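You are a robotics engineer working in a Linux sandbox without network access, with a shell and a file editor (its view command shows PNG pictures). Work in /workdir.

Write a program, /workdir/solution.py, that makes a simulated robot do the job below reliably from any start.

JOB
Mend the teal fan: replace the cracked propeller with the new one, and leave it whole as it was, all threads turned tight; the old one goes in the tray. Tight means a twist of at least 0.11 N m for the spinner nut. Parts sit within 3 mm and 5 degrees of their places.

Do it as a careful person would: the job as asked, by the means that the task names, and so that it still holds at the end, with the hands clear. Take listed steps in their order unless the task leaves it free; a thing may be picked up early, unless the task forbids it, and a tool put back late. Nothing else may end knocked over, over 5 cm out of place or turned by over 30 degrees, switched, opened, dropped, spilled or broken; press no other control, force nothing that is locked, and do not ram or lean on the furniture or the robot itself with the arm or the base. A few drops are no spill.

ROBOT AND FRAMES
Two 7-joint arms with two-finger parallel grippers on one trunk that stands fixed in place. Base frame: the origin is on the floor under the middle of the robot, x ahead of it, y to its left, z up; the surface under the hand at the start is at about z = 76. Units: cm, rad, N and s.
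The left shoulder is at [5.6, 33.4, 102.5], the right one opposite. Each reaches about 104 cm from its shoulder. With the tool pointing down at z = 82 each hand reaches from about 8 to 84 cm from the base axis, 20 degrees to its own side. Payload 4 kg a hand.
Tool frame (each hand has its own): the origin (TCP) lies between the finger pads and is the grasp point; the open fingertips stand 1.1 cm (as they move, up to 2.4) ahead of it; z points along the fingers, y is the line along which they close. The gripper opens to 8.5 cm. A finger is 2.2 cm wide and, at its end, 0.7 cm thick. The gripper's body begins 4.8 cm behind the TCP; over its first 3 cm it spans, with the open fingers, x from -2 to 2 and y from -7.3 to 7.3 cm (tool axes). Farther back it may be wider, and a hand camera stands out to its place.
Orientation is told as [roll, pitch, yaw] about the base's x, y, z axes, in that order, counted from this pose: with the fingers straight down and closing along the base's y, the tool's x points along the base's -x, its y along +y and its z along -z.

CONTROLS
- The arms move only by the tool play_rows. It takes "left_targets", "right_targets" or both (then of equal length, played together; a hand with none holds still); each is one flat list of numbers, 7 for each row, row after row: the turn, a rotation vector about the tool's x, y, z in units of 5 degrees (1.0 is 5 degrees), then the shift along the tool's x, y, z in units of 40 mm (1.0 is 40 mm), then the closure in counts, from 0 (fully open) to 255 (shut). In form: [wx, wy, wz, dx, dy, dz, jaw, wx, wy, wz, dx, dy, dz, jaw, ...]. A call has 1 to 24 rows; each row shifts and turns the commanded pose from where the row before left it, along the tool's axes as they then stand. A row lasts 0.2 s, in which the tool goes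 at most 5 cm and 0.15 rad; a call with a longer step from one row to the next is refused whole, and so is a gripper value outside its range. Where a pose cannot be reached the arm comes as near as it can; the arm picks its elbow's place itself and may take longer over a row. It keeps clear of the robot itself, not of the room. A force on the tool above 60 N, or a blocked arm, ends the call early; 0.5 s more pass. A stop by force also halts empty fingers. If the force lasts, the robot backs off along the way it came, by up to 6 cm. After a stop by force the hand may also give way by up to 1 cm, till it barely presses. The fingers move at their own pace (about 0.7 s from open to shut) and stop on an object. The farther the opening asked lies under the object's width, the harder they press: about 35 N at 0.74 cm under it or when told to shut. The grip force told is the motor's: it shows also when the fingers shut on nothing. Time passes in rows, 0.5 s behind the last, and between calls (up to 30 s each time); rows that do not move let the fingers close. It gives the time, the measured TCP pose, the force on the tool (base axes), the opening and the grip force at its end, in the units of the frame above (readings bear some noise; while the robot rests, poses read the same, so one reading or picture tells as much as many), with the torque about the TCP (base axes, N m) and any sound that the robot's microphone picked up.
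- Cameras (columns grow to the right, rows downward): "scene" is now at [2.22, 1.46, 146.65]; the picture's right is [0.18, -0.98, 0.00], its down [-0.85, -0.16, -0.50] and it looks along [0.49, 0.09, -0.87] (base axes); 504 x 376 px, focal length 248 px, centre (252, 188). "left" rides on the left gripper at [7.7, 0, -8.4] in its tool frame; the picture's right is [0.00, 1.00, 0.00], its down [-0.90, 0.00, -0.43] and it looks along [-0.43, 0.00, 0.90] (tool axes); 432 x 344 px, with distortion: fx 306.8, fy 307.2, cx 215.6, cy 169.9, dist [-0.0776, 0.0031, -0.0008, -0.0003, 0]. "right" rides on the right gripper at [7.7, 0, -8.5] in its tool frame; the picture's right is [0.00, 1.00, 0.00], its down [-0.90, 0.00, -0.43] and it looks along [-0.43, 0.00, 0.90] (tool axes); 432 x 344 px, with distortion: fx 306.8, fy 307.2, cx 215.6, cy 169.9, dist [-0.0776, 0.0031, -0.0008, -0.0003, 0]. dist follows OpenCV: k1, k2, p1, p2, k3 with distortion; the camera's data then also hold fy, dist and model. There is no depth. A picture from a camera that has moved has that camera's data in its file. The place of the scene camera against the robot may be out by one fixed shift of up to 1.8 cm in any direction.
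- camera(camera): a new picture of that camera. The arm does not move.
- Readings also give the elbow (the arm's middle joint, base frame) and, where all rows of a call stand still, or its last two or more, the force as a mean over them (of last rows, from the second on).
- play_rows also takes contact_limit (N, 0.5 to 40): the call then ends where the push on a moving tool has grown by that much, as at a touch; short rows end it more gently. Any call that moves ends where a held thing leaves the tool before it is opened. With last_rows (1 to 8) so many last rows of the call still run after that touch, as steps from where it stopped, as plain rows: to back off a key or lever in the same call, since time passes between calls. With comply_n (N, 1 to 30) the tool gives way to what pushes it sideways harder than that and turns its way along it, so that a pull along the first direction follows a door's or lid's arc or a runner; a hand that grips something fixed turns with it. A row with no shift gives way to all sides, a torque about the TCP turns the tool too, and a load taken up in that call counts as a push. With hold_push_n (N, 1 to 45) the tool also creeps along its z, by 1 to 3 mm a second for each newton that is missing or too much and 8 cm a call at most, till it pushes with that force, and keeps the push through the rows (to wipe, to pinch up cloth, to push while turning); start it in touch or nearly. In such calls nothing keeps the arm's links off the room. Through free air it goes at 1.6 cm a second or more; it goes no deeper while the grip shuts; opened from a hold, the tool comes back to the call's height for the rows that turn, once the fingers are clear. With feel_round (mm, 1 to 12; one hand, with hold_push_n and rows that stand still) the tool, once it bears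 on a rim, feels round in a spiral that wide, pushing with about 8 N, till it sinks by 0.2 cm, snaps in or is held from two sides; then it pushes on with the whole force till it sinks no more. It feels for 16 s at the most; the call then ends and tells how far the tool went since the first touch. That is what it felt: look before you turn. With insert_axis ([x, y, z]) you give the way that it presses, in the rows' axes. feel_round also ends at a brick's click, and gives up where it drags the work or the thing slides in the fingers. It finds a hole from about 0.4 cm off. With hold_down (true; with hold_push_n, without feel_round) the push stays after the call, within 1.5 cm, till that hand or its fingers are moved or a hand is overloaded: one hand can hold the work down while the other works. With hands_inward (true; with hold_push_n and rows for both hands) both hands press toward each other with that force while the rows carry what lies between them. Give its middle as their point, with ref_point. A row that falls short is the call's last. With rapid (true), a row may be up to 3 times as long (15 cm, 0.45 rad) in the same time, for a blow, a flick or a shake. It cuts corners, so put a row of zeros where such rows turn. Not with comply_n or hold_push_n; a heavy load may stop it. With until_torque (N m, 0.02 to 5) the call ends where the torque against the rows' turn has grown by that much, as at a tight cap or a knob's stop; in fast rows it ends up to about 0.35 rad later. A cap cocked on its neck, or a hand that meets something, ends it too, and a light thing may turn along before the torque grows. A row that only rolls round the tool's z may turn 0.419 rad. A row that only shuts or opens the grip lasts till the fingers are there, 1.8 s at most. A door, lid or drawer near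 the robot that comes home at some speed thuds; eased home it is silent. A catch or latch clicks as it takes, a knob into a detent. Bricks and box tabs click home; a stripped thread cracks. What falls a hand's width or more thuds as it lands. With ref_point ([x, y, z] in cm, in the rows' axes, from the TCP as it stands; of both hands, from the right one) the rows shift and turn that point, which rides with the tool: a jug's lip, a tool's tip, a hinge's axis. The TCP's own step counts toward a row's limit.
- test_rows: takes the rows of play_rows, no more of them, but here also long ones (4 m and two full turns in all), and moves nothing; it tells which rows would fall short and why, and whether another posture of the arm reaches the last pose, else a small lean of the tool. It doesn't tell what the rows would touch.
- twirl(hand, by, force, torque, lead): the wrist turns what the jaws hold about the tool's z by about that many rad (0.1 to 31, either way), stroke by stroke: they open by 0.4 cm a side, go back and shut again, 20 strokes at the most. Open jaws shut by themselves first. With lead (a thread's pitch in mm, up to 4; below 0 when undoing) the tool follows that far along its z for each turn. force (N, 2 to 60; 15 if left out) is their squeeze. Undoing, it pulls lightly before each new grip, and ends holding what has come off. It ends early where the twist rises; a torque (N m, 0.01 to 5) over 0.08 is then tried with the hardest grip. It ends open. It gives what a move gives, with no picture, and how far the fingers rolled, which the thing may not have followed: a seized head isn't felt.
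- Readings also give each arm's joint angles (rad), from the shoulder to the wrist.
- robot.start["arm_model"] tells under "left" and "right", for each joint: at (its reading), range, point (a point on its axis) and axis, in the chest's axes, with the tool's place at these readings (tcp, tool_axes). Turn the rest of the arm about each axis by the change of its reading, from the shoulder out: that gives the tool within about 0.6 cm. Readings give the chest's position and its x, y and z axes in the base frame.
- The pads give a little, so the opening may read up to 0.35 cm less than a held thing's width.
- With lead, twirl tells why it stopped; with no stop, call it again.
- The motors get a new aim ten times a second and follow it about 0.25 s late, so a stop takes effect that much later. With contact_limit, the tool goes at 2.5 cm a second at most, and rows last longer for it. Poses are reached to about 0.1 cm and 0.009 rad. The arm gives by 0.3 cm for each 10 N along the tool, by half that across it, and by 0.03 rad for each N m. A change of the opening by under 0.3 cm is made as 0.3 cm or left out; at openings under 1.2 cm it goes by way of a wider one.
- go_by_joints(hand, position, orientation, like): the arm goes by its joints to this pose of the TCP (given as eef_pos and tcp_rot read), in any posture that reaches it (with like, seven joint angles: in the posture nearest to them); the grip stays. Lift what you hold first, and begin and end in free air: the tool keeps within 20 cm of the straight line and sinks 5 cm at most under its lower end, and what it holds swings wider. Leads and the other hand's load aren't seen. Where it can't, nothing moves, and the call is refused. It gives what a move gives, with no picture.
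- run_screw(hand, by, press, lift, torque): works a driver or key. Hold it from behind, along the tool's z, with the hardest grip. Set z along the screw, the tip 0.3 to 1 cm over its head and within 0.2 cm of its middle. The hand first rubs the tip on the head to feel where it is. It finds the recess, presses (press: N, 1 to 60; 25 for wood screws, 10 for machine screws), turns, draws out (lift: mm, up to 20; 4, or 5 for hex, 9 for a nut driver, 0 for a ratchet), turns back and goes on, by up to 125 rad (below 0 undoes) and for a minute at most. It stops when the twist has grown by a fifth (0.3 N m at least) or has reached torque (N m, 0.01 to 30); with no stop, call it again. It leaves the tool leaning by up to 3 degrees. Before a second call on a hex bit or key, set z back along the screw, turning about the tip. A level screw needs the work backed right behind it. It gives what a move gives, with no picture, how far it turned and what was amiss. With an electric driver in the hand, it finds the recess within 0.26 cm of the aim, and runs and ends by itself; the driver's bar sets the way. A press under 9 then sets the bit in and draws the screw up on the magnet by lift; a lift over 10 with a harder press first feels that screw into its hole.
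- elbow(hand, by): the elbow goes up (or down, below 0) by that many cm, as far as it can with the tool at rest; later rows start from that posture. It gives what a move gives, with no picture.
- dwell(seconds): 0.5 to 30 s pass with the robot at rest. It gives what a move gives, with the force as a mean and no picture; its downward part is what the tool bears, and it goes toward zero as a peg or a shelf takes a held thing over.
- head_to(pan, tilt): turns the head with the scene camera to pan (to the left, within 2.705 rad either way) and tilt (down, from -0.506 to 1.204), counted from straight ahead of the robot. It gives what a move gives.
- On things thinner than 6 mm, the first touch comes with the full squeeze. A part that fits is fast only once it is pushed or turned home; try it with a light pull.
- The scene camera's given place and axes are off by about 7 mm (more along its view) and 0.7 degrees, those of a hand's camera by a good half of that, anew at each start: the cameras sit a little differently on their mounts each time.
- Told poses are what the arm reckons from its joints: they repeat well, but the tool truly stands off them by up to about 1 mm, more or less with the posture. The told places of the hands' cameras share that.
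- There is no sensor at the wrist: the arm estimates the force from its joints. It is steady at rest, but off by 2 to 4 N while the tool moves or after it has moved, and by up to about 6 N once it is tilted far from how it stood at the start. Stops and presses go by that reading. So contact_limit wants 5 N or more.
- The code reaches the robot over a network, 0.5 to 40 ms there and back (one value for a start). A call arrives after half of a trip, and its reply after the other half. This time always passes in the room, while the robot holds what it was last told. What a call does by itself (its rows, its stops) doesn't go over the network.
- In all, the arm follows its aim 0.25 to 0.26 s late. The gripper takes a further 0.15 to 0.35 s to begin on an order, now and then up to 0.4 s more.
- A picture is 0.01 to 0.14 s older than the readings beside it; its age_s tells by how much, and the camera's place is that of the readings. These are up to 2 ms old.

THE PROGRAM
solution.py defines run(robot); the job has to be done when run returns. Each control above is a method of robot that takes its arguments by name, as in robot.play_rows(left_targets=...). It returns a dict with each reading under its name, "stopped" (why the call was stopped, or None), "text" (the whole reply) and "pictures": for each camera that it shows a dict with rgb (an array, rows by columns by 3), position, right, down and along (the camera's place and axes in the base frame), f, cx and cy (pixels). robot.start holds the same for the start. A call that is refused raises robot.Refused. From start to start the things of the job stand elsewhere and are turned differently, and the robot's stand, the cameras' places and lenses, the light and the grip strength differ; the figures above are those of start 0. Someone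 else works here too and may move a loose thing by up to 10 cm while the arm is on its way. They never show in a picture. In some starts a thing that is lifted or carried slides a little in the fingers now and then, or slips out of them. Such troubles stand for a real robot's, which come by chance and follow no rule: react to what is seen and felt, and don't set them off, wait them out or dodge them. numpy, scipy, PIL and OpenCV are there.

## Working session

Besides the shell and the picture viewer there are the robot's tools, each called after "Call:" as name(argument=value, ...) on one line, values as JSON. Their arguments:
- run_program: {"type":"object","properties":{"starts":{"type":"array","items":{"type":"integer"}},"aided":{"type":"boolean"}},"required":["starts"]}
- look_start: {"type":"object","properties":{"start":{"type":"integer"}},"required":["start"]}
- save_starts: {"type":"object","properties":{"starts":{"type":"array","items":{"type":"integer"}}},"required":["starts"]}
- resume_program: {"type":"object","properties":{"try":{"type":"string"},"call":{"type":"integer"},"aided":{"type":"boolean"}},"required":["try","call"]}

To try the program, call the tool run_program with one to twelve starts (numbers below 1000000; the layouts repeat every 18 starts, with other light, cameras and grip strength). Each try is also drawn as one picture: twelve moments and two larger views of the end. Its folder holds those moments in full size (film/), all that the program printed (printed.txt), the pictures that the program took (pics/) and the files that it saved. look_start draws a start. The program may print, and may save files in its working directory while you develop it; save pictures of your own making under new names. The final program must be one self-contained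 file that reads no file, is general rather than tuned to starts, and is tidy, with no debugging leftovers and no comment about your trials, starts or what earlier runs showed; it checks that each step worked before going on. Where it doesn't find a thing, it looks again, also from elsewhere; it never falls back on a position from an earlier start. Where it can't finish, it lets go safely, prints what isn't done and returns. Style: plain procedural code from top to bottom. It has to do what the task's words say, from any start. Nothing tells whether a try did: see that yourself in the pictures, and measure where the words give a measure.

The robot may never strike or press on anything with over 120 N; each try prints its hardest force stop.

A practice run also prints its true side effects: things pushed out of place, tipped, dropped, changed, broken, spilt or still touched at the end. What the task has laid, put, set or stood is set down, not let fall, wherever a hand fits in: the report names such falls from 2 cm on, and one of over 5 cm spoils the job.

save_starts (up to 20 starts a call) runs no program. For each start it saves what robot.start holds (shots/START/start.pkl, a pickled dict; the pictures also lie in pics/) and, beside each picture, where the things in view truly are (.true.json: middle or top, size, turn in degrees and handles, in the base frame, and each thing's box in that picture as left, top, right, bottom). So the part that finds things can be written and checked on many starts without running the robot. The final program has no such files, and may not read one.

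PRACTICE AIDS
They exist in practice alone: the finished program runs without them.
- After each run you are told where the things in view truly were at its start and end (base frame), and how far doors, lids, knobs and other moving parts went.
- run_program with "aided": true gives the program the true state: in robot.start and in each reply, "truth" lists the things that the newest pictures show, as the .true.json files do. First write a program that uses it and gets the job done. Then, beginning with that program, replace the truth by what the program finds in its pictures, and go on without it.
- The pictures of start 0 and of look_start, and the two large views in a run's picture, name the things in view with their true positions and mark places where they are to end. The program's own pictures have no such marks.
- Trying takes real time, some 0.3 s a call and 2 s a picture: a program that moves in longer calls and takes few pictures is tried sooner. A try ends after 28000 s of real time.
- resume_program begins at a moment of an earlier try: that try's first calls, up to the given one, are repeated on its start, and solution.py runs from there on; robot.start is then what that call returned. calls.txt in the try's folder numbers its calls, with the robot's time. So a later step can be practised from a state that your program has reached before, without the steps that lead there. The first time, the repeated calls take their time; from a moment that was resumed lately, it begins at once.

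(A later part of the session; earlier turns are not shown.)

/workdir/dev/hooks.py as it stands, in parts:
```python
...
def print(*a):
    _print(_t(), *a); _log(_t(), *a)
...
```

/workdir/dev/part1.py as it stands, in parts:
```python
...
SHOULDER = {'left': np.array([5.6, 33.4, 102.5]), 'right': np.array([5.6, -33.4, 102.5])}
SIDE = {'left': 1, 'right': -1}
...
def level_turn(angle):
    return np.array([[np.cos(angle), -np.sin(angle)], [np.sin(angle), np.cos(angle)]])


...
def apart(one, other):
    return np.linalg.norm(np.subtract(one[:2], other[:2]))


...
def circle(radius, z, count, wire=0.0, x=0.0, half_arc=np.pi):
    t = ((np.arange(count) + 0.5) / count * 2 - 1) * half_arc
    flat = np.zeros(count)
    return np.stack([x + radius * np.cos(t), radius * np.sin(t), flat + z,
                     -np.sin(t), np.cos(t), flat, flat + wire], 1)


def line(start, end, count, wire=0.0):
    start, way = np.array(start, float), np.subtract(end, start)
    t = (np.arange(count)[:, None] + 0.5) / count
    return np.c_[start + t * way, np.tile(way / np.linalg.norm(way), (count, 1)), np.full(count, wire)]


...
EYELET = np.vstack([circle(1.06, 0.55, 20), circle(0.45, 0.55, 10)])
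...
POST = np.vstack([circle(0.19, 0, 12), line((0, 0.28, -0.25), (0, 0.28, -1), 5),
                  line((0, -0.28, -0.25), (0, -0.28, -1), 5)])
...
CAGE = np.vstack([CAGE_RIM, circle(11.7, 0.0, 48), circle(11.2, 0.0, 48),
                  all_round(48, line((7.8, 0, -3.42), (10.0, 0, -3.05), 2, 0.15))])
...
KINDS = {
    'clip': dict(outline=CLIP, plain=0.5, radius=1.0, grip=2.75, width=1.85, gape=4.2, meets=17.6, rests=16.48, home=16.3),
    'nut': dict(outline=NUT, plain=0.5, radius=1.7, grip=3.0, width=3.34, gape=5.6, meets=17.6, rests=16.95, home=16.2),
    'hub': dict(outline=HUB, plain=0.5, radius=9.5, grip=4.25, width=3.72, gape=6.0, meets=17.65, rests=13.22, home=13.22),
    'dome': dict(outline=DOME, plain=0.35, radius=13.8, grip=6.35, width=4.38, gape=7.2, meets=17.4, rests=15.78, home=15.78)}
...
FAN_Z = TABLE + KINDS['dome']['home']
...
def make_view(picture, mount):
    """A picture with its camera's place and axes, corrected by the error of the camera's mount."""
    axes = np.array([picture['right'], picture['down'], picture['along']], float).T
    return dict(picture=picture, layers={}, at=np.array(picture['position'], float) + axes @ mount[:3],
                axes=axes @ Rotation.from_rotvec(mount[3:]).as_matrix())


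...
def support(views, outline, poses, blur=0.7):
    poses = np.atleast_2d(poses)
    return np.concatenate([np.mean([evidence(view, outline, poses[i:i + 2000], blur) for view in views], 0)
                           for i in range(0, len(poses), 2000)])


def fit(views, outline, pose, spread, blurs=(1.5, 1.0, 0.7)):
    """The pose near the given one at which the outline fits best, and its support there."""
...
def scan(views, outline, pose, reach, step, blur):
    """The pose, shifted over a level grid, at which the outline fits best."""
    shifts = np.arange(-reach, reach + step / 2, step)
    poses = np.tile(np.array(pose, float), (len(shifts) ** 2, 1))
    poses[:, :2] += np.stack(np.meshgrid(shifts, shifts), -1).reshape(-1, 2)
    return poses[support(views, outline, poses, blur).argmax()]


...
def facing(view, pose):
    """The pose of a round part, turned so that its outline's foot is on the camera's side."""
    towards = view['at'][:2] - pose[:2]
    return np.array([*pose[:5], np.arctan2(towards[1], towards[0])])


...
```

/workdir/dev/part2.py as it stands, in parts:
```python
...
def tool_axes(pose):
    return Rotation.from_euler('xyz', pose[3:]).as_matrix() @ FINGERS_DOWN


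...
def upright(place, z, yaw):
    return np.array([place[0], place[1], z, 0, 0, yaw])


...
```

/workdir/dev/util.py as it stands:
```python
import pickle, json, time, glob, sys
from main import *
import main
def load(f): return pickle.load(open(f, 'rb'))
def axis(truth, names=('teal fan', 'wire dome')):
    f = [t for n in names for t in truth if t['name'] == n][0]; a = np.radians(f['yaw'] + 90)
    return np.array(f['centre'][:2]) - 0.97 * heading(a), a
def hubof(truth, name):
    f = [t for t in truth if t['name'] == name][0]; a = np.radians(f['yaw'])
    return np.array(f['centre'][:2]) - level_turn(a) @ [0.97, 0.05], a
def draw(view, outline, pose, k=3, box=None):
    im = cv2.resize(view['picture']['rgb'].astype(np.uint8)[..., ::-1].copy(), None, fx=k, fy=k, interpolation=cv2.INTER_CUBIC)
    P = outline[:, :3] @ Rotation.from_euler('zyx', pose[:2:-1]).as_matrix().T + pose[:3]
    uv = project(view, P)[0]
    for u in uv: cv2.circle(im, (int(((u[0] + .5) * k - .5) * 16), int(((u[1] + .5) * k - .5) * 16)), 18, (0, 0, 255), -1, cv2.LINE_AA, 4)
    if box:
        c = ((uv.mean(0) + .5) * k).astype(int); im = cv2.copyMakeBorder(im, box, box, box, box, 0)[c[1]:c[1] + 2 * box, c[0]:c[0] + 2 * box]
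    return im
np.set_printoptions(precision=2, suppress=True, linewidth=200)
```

View /workdir/v/a.png

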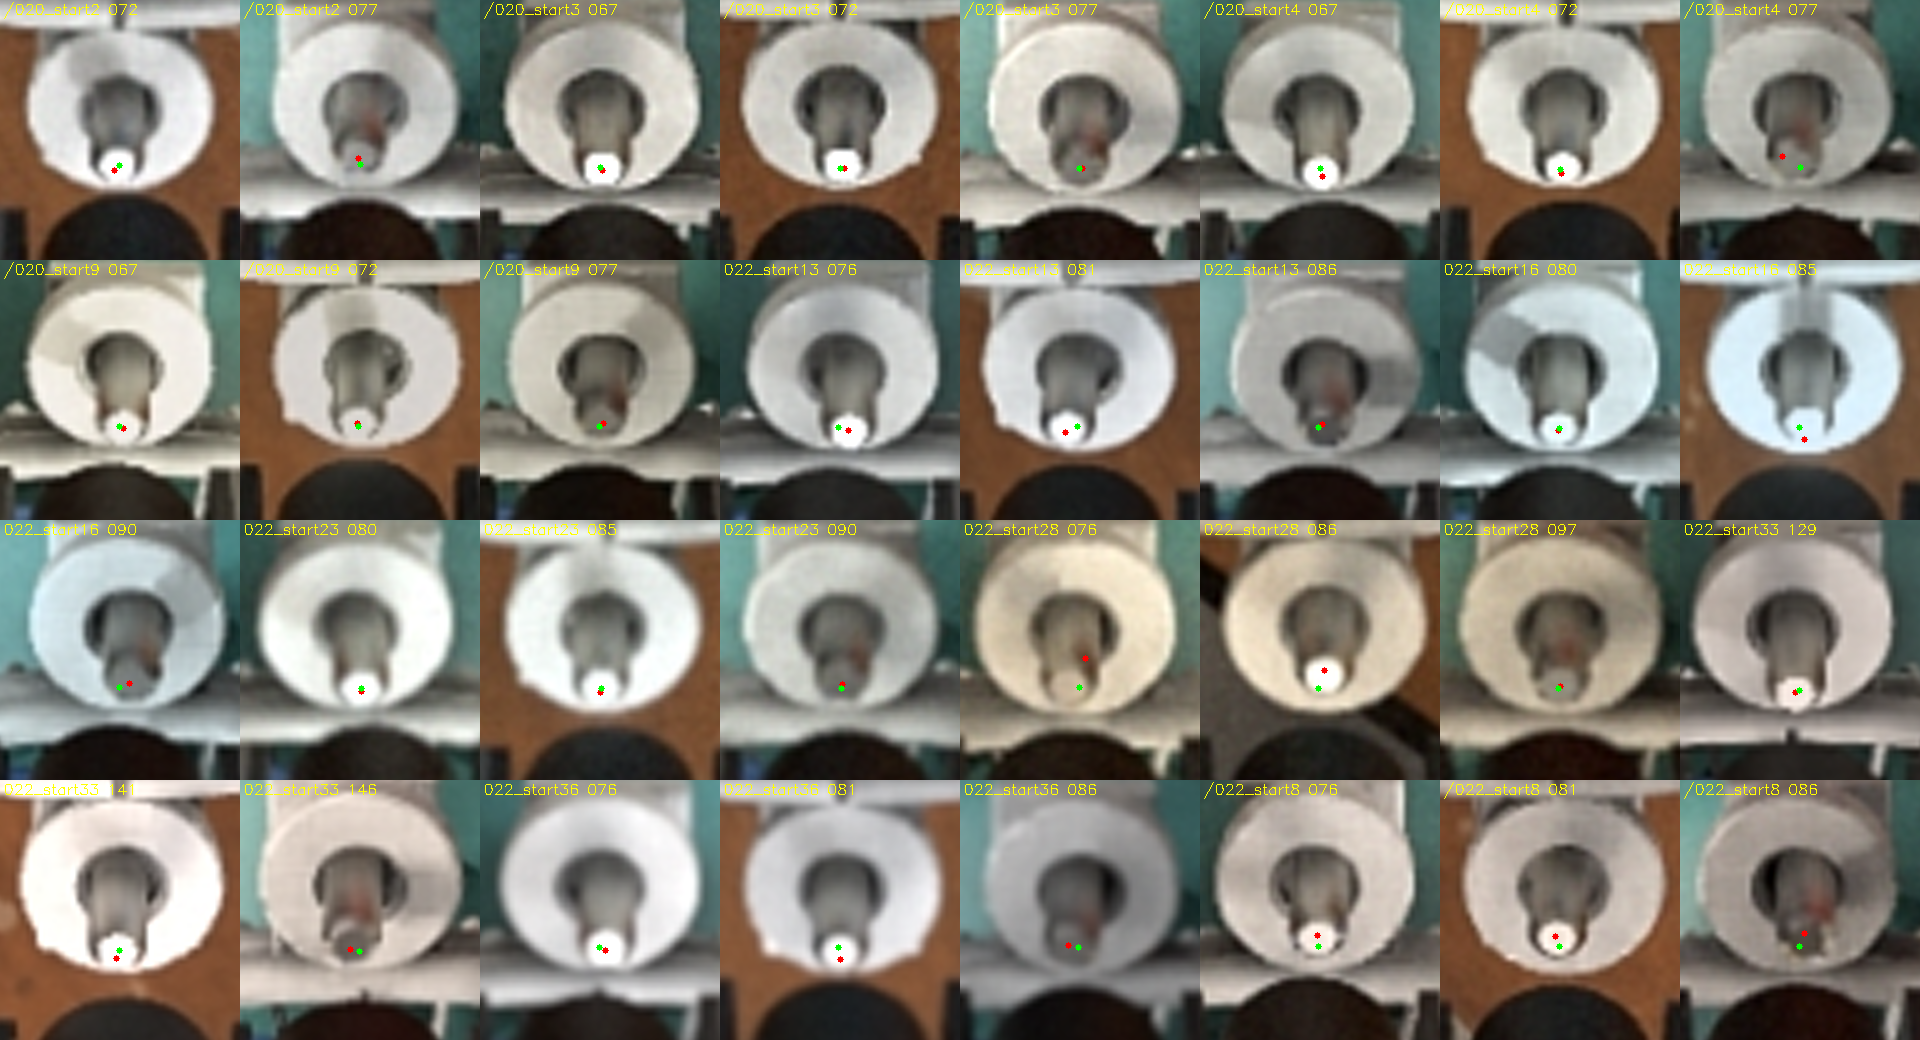

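```bash
cd /workdir/dev && cat > t14.py <<'E'
from util import *
import re
R=[]
def variants(v,place):
    eye = scan([v], EYELET, upright(place, FAN_Z, 0), 0.8, 0.05, 1.0)
    eye, score = fit([v], EYELET, eye, [0.03, 0.03, 0, 0, 0, 0], (1.0, 0.7))
    out={'eye':eye[:2],'model':place}
    far=circle(0.28,-0.15,10,half_arc=1.5)*[-1,1,1,-1,1,1,1]
    sides=np.vstack([line((0, 0.28, -0.25), (0, 0.28, -1), 5),line((0, -0.28, -0.25), (0, -0.28, -1), 5)])
    for n,o in (('old',POST),('far',np.vstack([POST,far])),('faronly',np.vstack([sides,far]))):
        for reach in (0.24,0.15):
            p=scan([v], o, facing(v, upright(eye, 93.6, 0)), reach, 0.03, 0.7)
            out[f'{n}{reach}']=p[:2]; out[f'{n}{reach}avg']=(p[:2]+eye[:2])/2; out[f'{n}{reach}avg3']=(p[:2]+eye[:2]+place)/3
    return out
for d in sorted(glob.glob('../runs/02[02]_start*')):
    lf=d+'/log.txt' if glob.glob(d+'/log.txt') else d+'/printed.txt'
    L=open(lf).read().split('\n')
    for i,l in enumerate(L):
        if 'find_post' in l and 'RAISED' not in l:
            name=re.search(r'look_in_hand (\S+)',L[i-1]).group(1); D=load(f'{d}/{name}.pkl'); v=make_view(D['pic'],D['mount'])
            got=np.array(re.search(r'find_post \[(.*?)\]',l).group(1).split(),float); off=np.array(re.search(r'model \[(.*?)\]',l).group(1).split(),float)
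            model=got-off
            j=next((k for k in range(i,len(L)) if 'snap' in L[k]),None)
            tcp=np.array(re.search(r'right \[(.*?)\]',L[j]).group(1).split(','),float)
            pose=np.array(re.search(r'pose \[(.*?)\]',L[i-1]).group(1).split(),float); r=D['r']
            clip=tcp[:2]+pose[:2]-np.array(r['right_eef_pos'][:2])
            T=level_turn(r['right_tcp_rot'][2])
            R.append({k:(x-clip)@T for k,x in variants(v,model).items()})
for k in R[0]:
    e=np.array([r[k] for r in R]); n=np.linalg.norm(e,axis=1); print(k,'mean',e.mean(0),'rms %.3f'%np.sqrt((n**2).mean()),np.sort(n)[-4:])
E
python3 t14.py; cat > t15.py <<'E'
from util import *
import re
# free-height in-hand fit
for d in sorted(glob.glob('../runs/022_start*')):
    L=open(d+'/log.txt').read().split('\n'); prev=None
    for l in L:
        if 'STEP' in l: step=l
        m=re.search(r'look_in_hand (\S+) score (\S+) slid (\S+) in hand \[(.*?)\] pose \[(.*?)\] err \[(.*?)\].* tilt (\S+)',l)
        if not m: continue
        D=load(f'{d}/{m.group(1)}.pkl'); v=make_view(D['pic'],D['mount'])
        pose=np.array(m.group(5).split(),float); true=pose-np.array(m.group(6).split(),float); inh=np.array(m.group(4).split(),float)
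        kind='clip' if 'clip' in step else 'nut' if 'nut' in step else 'dome' if 'dome' in step else 'hub'
        if kind!='dome' and pose[2]>95 and (float(m.group(3))>0.12 or kind=='nut'):
            hand='left' if 'left' in m.group(1) else 'right'; r=D['r']; tool=np.r_[r[hand+'_eef_pos'],r[hand+'_tcp_rot']]
            exp=np.r_[tool[:3]+tool_axes(tool)@prev,0,0,0]
            o=KINDS[kind]['outline']; e=facing(v,exp)
            poses=e+np.arange(0.1,-1.3,-0.05)[:,None]*[0,0,1,0,0,0]
            p=poses[support([v],o,poses,1.0).argmax()]; z0=p[2]
            p1,s1=fit([v],o,p,[0.04,0.04,0,0,0,0],(1.0,0.7))
            p2,s2=fit([v],o,p,[0.06,0.06,0.15,0,0,0],(1.0,0.7))
            print(d[-7:],m.group(1)[:3],kind,'tilt',m.group(7),'true slide',true-exp[:3],'zscan err',p1[:3]-true,'%.2f'%s1,'free',p2[:3]-true,'%.2f'%s2)
        prev=inh
E
python3 t15.py
```

```text
eye mean [-0.04  0.  ] rms 0.093 [0.15 0.17 0.18 0.19]
model mean [-0.05 -0.  ] rms 0.107 [0.18 0.18 0.19 0.23]
old0.24 mean [-0.05 -0.01] rms 0.111 [0.13 0.13 0.19 0.5 ]
old0.24avg mean [-0.05 -0.  ] rms 0.090 [0.12 0.13 0.13 0.33]
old0.24avg3 mean [-0.05 -0.  ] rms 0.090 [0.13 0.14 0.15 0.28]
old0.15 mean [-0.04 -0.01] rms 0.086 [0.13 0.13 0.19 0.19]
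old0.15avg mean [-0.04 -0.01] rms 0.078 [0.12 0.13 0.13 0.17]
old0.15avg3 mean [-0.04 -0.  ] rms 0.083 [0.13 0.14 0.15 0.17]
far0.24 mean [-0.03 -0.01] rms 0.136 [0.2  0.26 0.41 0.5 ]
far0.24avg mean [-0.04 -0.  ] rms 0.104 [0.15 0.15 0.3  0.33]
far0.24avg3 mean [-0.04 -0.  ] rms 0.099 [0.13 0.15 0.27 0.28]
far0.15 mean [-0.03 -0.01] rms 0.105 [0.15 0.16 0.17 0.36]
far0.15avg mean [-0.04 -0.  ] rms 0.089 [0.12 0.15 0.16 0.28]
far0.15avg3 mean [-0.04 -0.  ] rms 0.090 [0.13 0.15 0.17 0.26]
faronly0.24 mean [ 0.06 -0.  ] rms 0.157 [0.26 0.3  0.35 0.38]
faronly0.24avg mean [ 0.01 -0.  ] rms 0.099 [0.15 0.18 0.2  0.29]
faronly0.24avg3 mean [-0.01 -0.  ] rms 0.088 [0.12 0.13 0.15 0.27]
faronly0.15 mean [ 0.03 -0.01] rms 0.118 [0.17 0.17 0.23 0.38]
faronly0.15avg mean [-0.01 -0.  ] rms 0.086 [0.11 0.11 0.13 0.29]
faronly0.15avg3 mean [-0.02 -0.  ] rms 0.084 [0.12 0.12 0.13 0.27]
start11 062 nut tilt 0 true slide [-0.07 -0.1  -0.02] zscan err [ 0.06  0.05 -0.03] 0.67 free [-0.02 -0.02 -0.17] 0.70
start13 062 nut tilt 0 true slide [ 0.06 -0.12  0.  ] zscan err [-0.05  0.09 -0.05] 0.74 free [-0.16  0.   -0.26] 0.77
start16 066 nut tilt 0 true slide [-0.04 -0.01 -0.04] zscan err [0.04 0.   0.04] 0.64 free [-0.08 -0.14 -0.24] 0.72
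start17 072 hub tilt 0 true slide [-0.02 -0.02 -0.77] zscan err [ 0.02 -0.01  0.07] 0.75 free [ 0.04 -0.15 -0.13] 0.76
start17 093 hub tilt 0 true slide [-0.03  0.07 -0.48] zscan err [ 0.04 -0.08  0.08] 0.76 free [ 0.04 -0.21 -0.09] 0.79
start23 062 nut tilt 0 true slide [-0.02 -0.04 -0.04] zscan err [0.06 0.   0.04] 0.69 free [-0.11 -0.16 -0.27] 0.75
start28 062 nut tilt 0 true slide [-0.05 -0.02  0.02] zscan err [ 0.05 -0.01 -0.02] 0.70 free [-0.08 -0.11 -0.27] 0.75
start28 091 clip tilt 0 true slide [ 0.03  0.06 -0.51] zscan err [-0.02 -0.06  0.01] 0.83 free [-0.02 -0.08 -0.03] 0.83
start33 073 hub tilt 11 true slide [ 0.1   0.18 -2.02] zscan err [-0.09 -0.3   2.12] 0.47 free [-0.04 -0.51  1.8 ] 0.54
start33 094 hub tilt 0 true slide [ 0.05 -0.   -0.36] zscan err [-0.04  0.    0.11] 0.79 free [-0.07 -0.12 -0.05] 0.81
start33 101 hub tilt 0 true slide [-0.05  0.01 -0.63] zscan err [ 0.03 -0.02  0.13] 0.77 free [ 0.01 -0.14 -0.03] 0.79
start33 115 nut tilt 0 true slide [-0.05  0.02 -0.03] zscan err [ 0.08 -0.04 -0.02] 0.68 free [-0.05 -0.2  -0.29] 0.77
start33 135 clip tilt 0 true slide [ 0.01  0.09 -0.77] zscan err [-0.02 -0.09  0.02] 0.79 free [ 0.01 -0.02  0.13] 0.80
start36 062 nut tilt 0 true slide [-0.04 -0.14 -0.03] zscan err [ 0.03  0.1  -0.02] 0.64 free [-0.09 -0.01 -0.28] 0.70
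_start8 062 nut tilt 0 true slide [ 0.   -0.12  0.  ] zscan err [ 0.01  0.09 -0.  ] 0.65 free [-0.09 -0.   -0.24] 0.73
```

```bash
cd /workdir/dev && cat > arm.py <<'E'
from util import *
M=load('../shots/0/start.pkl')['arm_model']
def fk(hand,q):
    m=M[hand]; R=np.eye(3); t=np.zeros(3); el=None
    for i in range(7):
        a=np.array(m['axis'][i]); a/=np.linalg.norm(a); p=np.array(m['point'][i])
        if i==3: el=R@p+t
        Ri=Rotation.from_rotvec(a*(q[i]-m['at'][i])).as_matrix()
        t=R@(p-Ri@p)+t; R=R@Ri
    return R@np.array(m['tcp'])+t+[0,0,102.47],R@np.array(m['tool_axes']).T,el+[0,0,102.47]
def ik(hand,pose,like):
    A=tool_axes(pose); lo,hi=np.array(M[hand]['range']).T
    def f(q):
        p,R,_=fk(hand,q); return np.r_[(p-pose[:3]),30*Rotation.from_matrix(R@A.T).as_rotvec(),0.05*(q-like)]
    r=least_squares(f,np.clip(like,lo+.01,hi-.01),bounds=(lo,hi)); return r.x,np.abs(r.fun[:6]).max()
def sw(hand,q):
    p,R,e=fk(hand,q); w=p-31*R[:,2]-SHOULDER[hand]; e=e-SHOULDER[hand]
    o=SIDE[hand]*np.cross([0,0,1],w); o/=np.linalg.norm(o); u=SIDE[hand]*np.cross(w,o)/np.linalg.norm(w); return np.degrees(np.arctan2(e@o,e@u))
def like(hand,pose,a=0.85,j2=0.6,j3=-1.4):
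    d=pose[:2]-SHOULDER[hand][:2]; az=-SIDE[hand]*np.arctan2(d[1],d[0])
    return np.array([az-a,j2,j3,1.5,0.6,1.5,-SIDE[hand]*pose[5]-az+2.55])
if __name__=='__main__':
  for par in ((0.85,0.6,-1.4),(0.6,0.6,-1.1)):
    print(par)
    P=[(33.5,-21,102.5,-3.1),(26,-32,102.5,-2.0),(40,4,102.5,-2.4),(63,-3,102.5,-3.1),(34,-84,102.5,-3.1),(25,-58,102.5,-1.0),(58,-40,102.5,-2.4),(44,-45,110.5,-1.57),(35,-33,102.5,-4.3),(33,14,102.5,-0.9)]
    Q=[]
    for x,y,z,yaw in P:
        pose=upright((x,y),z,yaw); q,e=ik('right',pose,like('right',pose,*par)); Q.append(q); print((x,y,z,yaw),q,'%.2f sw %.0f'%(e,sw('right',q)))
    for i in (0,2,3):
        for j in range(len(P)):
            if i!=j:
                T=[fk('right',Q[i]+(Q[j]-Q[i])*s) for s in np.linspace(0,1,21)]
                z=np.array([t[0][2] for t in T]); tilt=max(np.degrees(np.arccos(min(1,-t[1][2,2]))) for t in T)
                a,b=np.array(P[i][:2]),np.array(P[j][:2]); n=level_turn(np.pi/2)@(b-a)/np.linalg.norm(b-a)
                print(f'({i},{j}: {z.min()-102.5:.1f} {z.max()-102.5:.1f} t{tilt:.0f} s{max(abs((t[0][:2]-a)@n) for t in T):.0f})',end=' ')
        print()
E
python3 arm.py
```

```text
(0.85, 0.6, -1.4)
(33.5, -21, 102.5, -3.1) [-0.79  0.53 -1.74  1.89  0.54  1.38 -1.05] 0.00 sw 43
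(26, -32, 102.5, -2.0) [-1.37  0.68 -2.21  2.11  0.53  1.5   0.13] 0.00 sw 58
(40, 4, 102.5, -2.4) [ 0.24  0.78 -1.25  1.27  0.73  1.58 -0.64] 0.00 sw 52
(63, -3, 102.5, -3.1) [ 0.3   1.04 -1.08  0.45  0.91  1.85 -0.67] 0.00 sw 60
(34, -84, 102.5, -3.1) [-1.46  0.91 -1.17  0.9   0.82  1.71  0.68] 0.00 sw 55
(25, -58, 102.5, -1.0) [-2.07  0.53 -1.68  1.86  0.54  1.38  2.4 ] 0.00 sw 42
(58, -40, 102.5, -2.4) [-0.67  0.81 -1.23  1.18  0.76  1.61  0.35] 0.00 sw 53
(44, -45, 110.5, -1.57) [-1.15  0.55 -1.45  1.41  0.54  1.65  1.33] 0.00 sw 45
(35, -33, 102.5, -4.3) [-1.23  0.55 -1.8   1.91  0.54  1.39 -1.87] 0.00 sw 45
(33, 14, 102.5, -0.9) [ 0.56  0.84 -1.21  1.1   0.78  1.64  0.69] 0.00 sw 54
(0,1: -0.1 0.0 t1 s0) (0,2: -0.0 1.6 t3 s3) (0,3: -0.0 5.4 t8 s2) (0,4: -0.0 3.3 t5 s16) (0,5: 0.0 0.0 t0 s7) (0,6: -0.0 2.0 t3 s4) (0,7: 0.0 8.0 t0 s3) (0,8: -0.0 0.0 t0 s1) (0,9: -0.0 2.4 t4 s5) 
(2,0: -0.0 1.6 t3 s3) (2,1: -0.0 2.1 t6 s5) (2,3: -0.0 1.0 t1 s3) (2,4: -0.0 0.3 t0 s23) (2,5: -0.0 1.5 t2 s16) (2,6: -0.0 0.0 t0 s6) (2,7: -0.0 8.0 t1 s8) (2,8: -0.0 1.7 t3 s6) (2,9: -0.0 0.1 t0 s0) 
(3,0: -0.0 5.4 t8 s2) (3,1: -0.0 6.1 t12 s6) (3,2: -0.0 1.0 t1 s3) (3,4: -0.0 0.2 t0 s18) (3,5: -0.0 5.1 t8 s19) (3,6: -0.0 0.7 t1 s5) (3,7: -0.0 8.7 t5 s8) (3,8: -0.0 5.4 t8 s8) (3,9: -0.0 0.6 t1 s4) 
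(0.6, 0.6, -1.1)
(33.5, -21, 102.5, -3.1) [-0.8   0.5  -1.72  1.89  0.51  1.36 -1.01] 0.00 sw 41
(26, -32, 102.5, -2.0) [-0.51 -0.25 -0.4   2.12 -0.1   1.26  1.29] 0.00 sw -11
(40, 4, 102.5, -2.4) [ 0.28  0.71 -1.1   1.27  0.62  1.52 -0.56] 0.00 sw 44
(63, -3, 102.5, -3.1) [ 0.32  1.01 -0.93  0.45  0.78  1.82 -0.65] 0.00 sw 52
(34, -84, 102.5, -3.1) [-1.43  0.86 -1.02  0.9   0.7   1.66  0.74] 0.00 sw 47
(25, -58, 102.5, -1.0) [-2.09  0.47 -1.63  1.86  0.49  1.34  2.47] 0.00 sw 37
(58, -40, 102.5, -2.4) [-0.63  0.75 -1.08  1.18  0.65  1.55  0.42] 0.00 sw 44
(44, -45, 110.5, -1.57) [-1.12  0.46 -1.29  1.41  0.44  1.59  1.44] 0.00 sw 35
(35, -33, 102.5, -4.3) [-1.24  0.53 -1.79  1.91  0.53  1.38 -1.85] 0.00 sw 43
(33, 14, 102.5, -0.9) [ 0.59  0.78 -1.06  1.1   0.66  1.58  0.76] 0.00 sw 46
(0,1: -3.1 0.0 t14 s0) (0,2: -0.0 1.3 t3 s3) (0,3: -0.0 4.8 t8 s3) (0,4: -0.0 2.9 t5 s15) (0,5: -0.0 -0.0 t0 s7) (0,6: -0.0 1.7 t3 s4) (0,7: -0.0 8.0 t1 s3) (0,8: -0.0 -0.0 t0 s1) (0,9: -0.0 2.0 t4 s5) 
(2,0: -0.0 1.3 t3 s3) (2,1: -0.0 1.6 t8 s6) (2,3: -0.0 1.0 t1 s3) (2,4: -0.0 0.3 t0 s23) (2,5: -0.0 1.4 t3 s16) (2,6: -0.0 0.0 t0 s6) (2,7: -0.0 8.0 t1 s8) (2,8: -0.0 1.2 t3 s5) (2,9: -0.0 0.1 t0 s0) 
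(3,0: -0.0 4.8 t8 s3) (3,1: -0.0 8.0 t6 s6) (3,2: -0.0 1.0 t1 s3) (3,4: -0.0 0.2 t0 s18) (3,5: -0.0 4.9 t8 s19) (3,6: -0.0 0.7 t1 s4) (3,7: -0.0 8.8 t5 s8) (3,8: -0.0 4.7 t8 s8) (3,9: -0.0 0.6 t1 s4) 
```

```bash
cd /workdir/dev && cat > t16.py <<'E'
from util import *
import re
from arm import ik,sw,like
for par in ((0.85,0.6,-1.4),(0.95,0.65,-1.6)):
    print(par,[f"{r}:{sw('right',ik('right',upright((5.6+r,-33.4),z,-2.4),like('right',upright((5.6+r,-33.4),z,-2.4),*par))[0]):.0f}" for z in (102.5,110) for r in (16,20,25,30,40,50,60)])
rng=np.random.default_rng(0); out={}
for d in sorted(glob.glob('../runs/022_start*')):
    L=open(d+'/log.txt').read().split('\n')
    for l in L:
        if 'STEP' in l: step=l
        m=re.search(r'look_in_hand (\S+) score (\S+) slid (\S+) in hand \[(.*?)\] pose \[(.*?)\]',l)
        if not m or 'clip' in step: continue
        pose=np.array(m.group(5).split(),float)
        if pose[2]<94.5: continue
        kind='nut' if 'nut' in step else 'dome' if 'dome' in step else 'hub'
        D=load(f'{d}/{m.group(1)}.pkl'); v=make_view(D['pic'],D['mount']); fan=D['fan']
        a=rng.uniform(0,6.28,200); r=rng.uniform(1.5,10,200); P=np.tile(fan,(200,1)); P[:,0]+=r*np.cos(a); P[:,1]+=r*np.sin(a); P[:,5]+=rng.normal(0,0.1,200)
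        s=support([v],CAGE,P); s0=support([v],CAGE,fan)[0]
        best=scan([v],CAGE,fan,1.5,0.1,1.0)
        out.setdefault(kind,[]).append((s0,np.median(s),s.max(),apart(best,fan)))
for k,x in out.items(): print(k); print(np.array(x).T)
E
python3 t16.py
```

```text
(0.85, 0.6, -1.4) ['16:64', '20:58', '25:51', '30:44', '40:44', '50:51', '60:56', '16:67', '20:62', '25:55', '30:47', '40:44', '50:52', '60:59']
(0.95, 0.65, -1.6) ['16:63', '20:58', '25:52', '30:47', '40:50', '50:56', '60:62', '16:66', '20:61', '25:55', '30:49', '40:50', '50:58', '60:64']
hub
[[0.35 0.32 0.36 0.23 0.22 0.25 0.23 0.22 0.25 0.23 0.23 0.36 0.34 0.24 0.25 0.25 0.25 0.28 0.29 0.26 0.32 0.32 0.24]
 [0.09 0.09 0.08 0.07 0.07 0.08 0.08 0.07 0.08 0.08 0.08 0.1  0.08 0.06 0.06 0.06 0.07 0.07 0.07 0.07 0.07 0.08 0.07]
 [0.16 0.14 0.14 0.13 0.14 0.16 0.13 0.16 0.15 0.14 0.14 0.15 0.13 0.13 0.13 0.13 0.13 0.15 0.16 0.15 0.13 0.13 0.14]
 [0.   0.   0.   0.   0.   0.   0.   0.1  0.   0.   0.   0.   0.   0.   0.   0.   0.   0.   0.   0.   0.   0.   0.14]]
nut
[[0.45 0.5  0.46 0.5  0.43 0.48 0.46 0.43]
 [0.08 0.09 0.09 0.1  0.09 0.08 0.08 0.09]
 [0.17 0.17 0.16 0.19 0.17 0.16 0.15 0.17]
 [0.1  0.   0.1  0.   0.1  0.   0.   0.  ]]
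dome
[[0.42 0.41 0.42 0.4  0.39 0.39 0.4 ]
 [0.15 0.14 0.16 0.16 0.15 0.15 0.14]
 [0.33 0.24 0.33 0.25 0.25 0.27 0.26]
 [0.1  0.   0.   0.   0.   0.   0.  ]]
```

```bash
cd /workdir; ls; ls dev; wc -l dev/part1.py dev/part2.py; cat dev/build.sh; cat dev/pl.py; cat dev/hooks.py 2>/dev/null
```

```text
dev
pics
runs
shots
solution.py
start0
v
arm.py
build.sh
e1.py
e10.py
e11.py
e12.py
e13.py
e2.py
e3.py
e4.py
e5.py
e6.py
e7.py
e8.py
e9.py
fix0.npy
fix0b.npy
g1.py
g2.py
g3.py
g4.py
g5.py
g6.py
hooks.py
lib0.py
lib1.py
m0.npy
main.py
mont.py
p1.py
p2.py
p3.py
part1.py
part1_v1.py
part1_v2.py
part2.py
part2_v1.py
part2_v2.py
pl.py
rect.py
t1.py
t10.py
t11.py
t12.py
t13.py
t14.py
t15.py
t16.py
t2.py
t3.py
t4.py
t5.py
t6.py
t7.py
t8.py
t9.py
util.py
vis0.py
x1.py
x2.py
zoom.py
  269 dev/part1.py
  803 dev/part2.py
 1072 total
#!/bin/bash
cd /workdir/dev && cat part1.py part2.py > main.py && python3 -c "import main" && if [ "$1" = final ]; then cp main.py ../solution.py; else cat main.py hooks.py $1 > ../solution.py; fi
import re
def rep(s,a,b):
    assert s.count(a)==1,(s.count(a),a); return s.replace(a,b)
def fn(s,name,new):
    a=s.index('def %s('%name); b=re.search(r'\n\n\n',s[a:]); b=a+b.start()+1 if b else len(s)
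    return s[:a]+new.strip('\n')+'\n'+s[b:]
def drop(s,name):
    a=s.index('def %s('%name); b=a+re.search(r'\n\n\n',s[a:]).end()
    return s[:a]+s[b:]


# ======== development hooks
import pickle as _pk, sys as _sys, time as _time
np.set_printoptions(precision=2, suppress=True, linewidth=220)
_dev = dict(n=0, truth=None, calls=0, last='')
_NAMES = {'clip': 'push-on clip', 'nut': 'spinner nut', 'dome': 'wire dome'}
def _log(*a):
    with open('log.txt', 'a') as f: _print(*a, file=f)
import builtins as _b
_print = _b.print
def print(*a):
    _print(_t(), *a); _log(_t(), *a)
def _t(): return f"[{job['reading']['t']:.0f}s #{_dev['calls']}]"
def _true(part, near):
    name = _NAMES.get(part['kind'], part['name'])
    L = [t for t in _dev['truth'] or [] if t['name'] == name and 'centre' in t]
    if not L: return None
    t = min(L, key=lambda t: apart(t['centre'], near)); c = np.array(t['centre'][:2]); a = np.radians(t['yaw'])
    if part['kind'] == 'dome': a += np.pi / 2; c = c - 0.97 * heading(a)
    if part['kind'] == 'hub': c = c - level_turn(a) @ [0.97, 0.05]
    return np.array([*c, t['foot_top_z'][0], t['tilt'], 0, a])
def _err(part, pose):
    t = _true(part, pose)
    if t is None: return f'pose {pose[:3]} (no truth)'
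    yaw = np.degrees(nearest(pose[5] - t[5], 0, THIRD)) if part['kind'] in ('dome', 'hub') else 0
    return f'pose {pose[:3]} err {(pose - t)[:3]} yawerr {yaw:.1f} tilt {t[3]:.0f}'
def _fan():
    L = [t for t in _dev['truth'] or [] if t['name'] == 'teal fan']
    if not L: return f"fan {job['fan']}"
    a = np.radians(L[0]['yaw'] + 90); c = np.array(L[0]['centre'][:2]) - 0.97 * heading(a)
    return f"fan {job['fan'][:2]} {np.degrees(job['fan'][5]):.2f} err {job['fan'][:2] - c} {np.degrees(job['fan'][5] - a):.1f} tilt {L[0]['tilt']}"
_order = order
def order(control, **k):
    r = _order(control, **k); _dev['calls'] += 1
    if r.get('truth'): _dev['truth'] = r['truth']
    keys = ('t:', 'left_', 'right_', 'chest', 'head pan', 'right joints', 'left joints', 'stops so')
    extra = [l[:170] for l in r['text'].split('\n') if l and not l.startswith(keys)] if control != 'camera' else []
    if extra:
        h = k.get('hand') or ('left' if 'left_targets' in k else 'right')
        txt = ' | '.join(extra).replace('the force on the tool changed by as much as was asked; the commanded pose now lies on the row\'s line, as far along as the tool got', 'touch')
        _log('   ', _t(), control, h, r.get(h + '_eef_pos'), r.get(h + '_tcp_rot'), 'w', r.get(h + '_width'), 'F', r.get(h + '_wrist_force'), txt, 'STOP=' + str(r['stopped'])[:40] if control == 'twirl' else '')
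    return r
_look = look
def look(camera):
    v = _look(camera); _dev['n'] += 1
    f = _sys._getframe(1); tag = f.f_code.co_name
    if tag in ('hover', 'glance', 'glances'): tag = f.f_back.f_code.co_name
    if tag.startswith('<'): tag = 'measure_fan'
    _dev['last'] = f"{_dev['n']:03d}_{camera}_{tag}"
    _pk.dump({'pic': v['picture'], 'mount': job['mount'][camera], 'fingers': v.get('fingers'), 'r': {k: x for k, x in job['reading'].items() if k not in ('pictures', 'truth', 'arm_model')}, 'truth': _dev['truth'], 'fan': job['fan'], 'call': _dev['calls']}, open(_dev['last'] + '.pkl', 'wb'))
    return v
_fit = fit
def fit(*a, **k):
    p, s = _fit(*a, **k); _dev['score'] = round(float(s), 2); return p, s
def _wrap(name, after):
    f = globals()[name]
    def g(*a, **k):
        try: out = f(*a, **k)
        except Setback:
            _log('   ', _t(), name, 'RAISED', _dev['last'], 'score', _dev.get('score')); raise
        _log('   ', _t(), name, after(out, *a)); return out
    globals()[name] = g
_wrap('pin_down', lambda o, v, p, g: f"{p['name']} {_dev['last']} score {_dev['score']} " + ('NONE ' + _err(p, g) if o is None else _err(p, o)))
_wrap('look_in_hand', lambda o, h: f"{_dev['last']} score {_dev['score']} slid {o[1]:.2f} in hand {job['held'][h]['place_in_hand']} " + _err(job['held'][h], held_pose(h)))
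_wrap('calibrate', lambda o, h: f"{h} {job['mount'][h][:3]} {np.degrees(job['mount'][h][3:])} score {_dev['score']} " + _fan())
_wrap('measure_fan', lambda o, h: f"{h} {_dev['last']} score {_dev['score']} " + _fan())
_wrap('free_place', lambda o, p: f"{p['name']} {o}")
_wrap('find_tray', lambda o, c: f"{job['tray']} true {[t['centre'] for t in _dev['truth'] or [] if t['name'] == 'tray' and 'centre' in t]}")
_wrap('lower_onto', lambda o, p, g: f"{p['name']} off {(held_pose('right') - g)[:3]}")
_wrap('find_post', lambda o, v, p: f"{o} from model {o - p[:2]} score {_dev['score']}")
_wrap('sits_right', lambda o, p, v: f"{o} {p['name']} score {_dev['score']} off {(p['pose'] - place_on_fan(p))[:3]} " + _err(p, p['pose']))
_persist = persist
def persist(step, *parts):
    _log(_t(), 'STEP', step.__name__, [p['name'] for p in parts])
    _pk.dump({k: v for k, v in job.items() if k not in ('robot', 'reading')}, open(f"job_{_dev['calls']}.state", 'wb'))
    return _persist(step, *parts)
```

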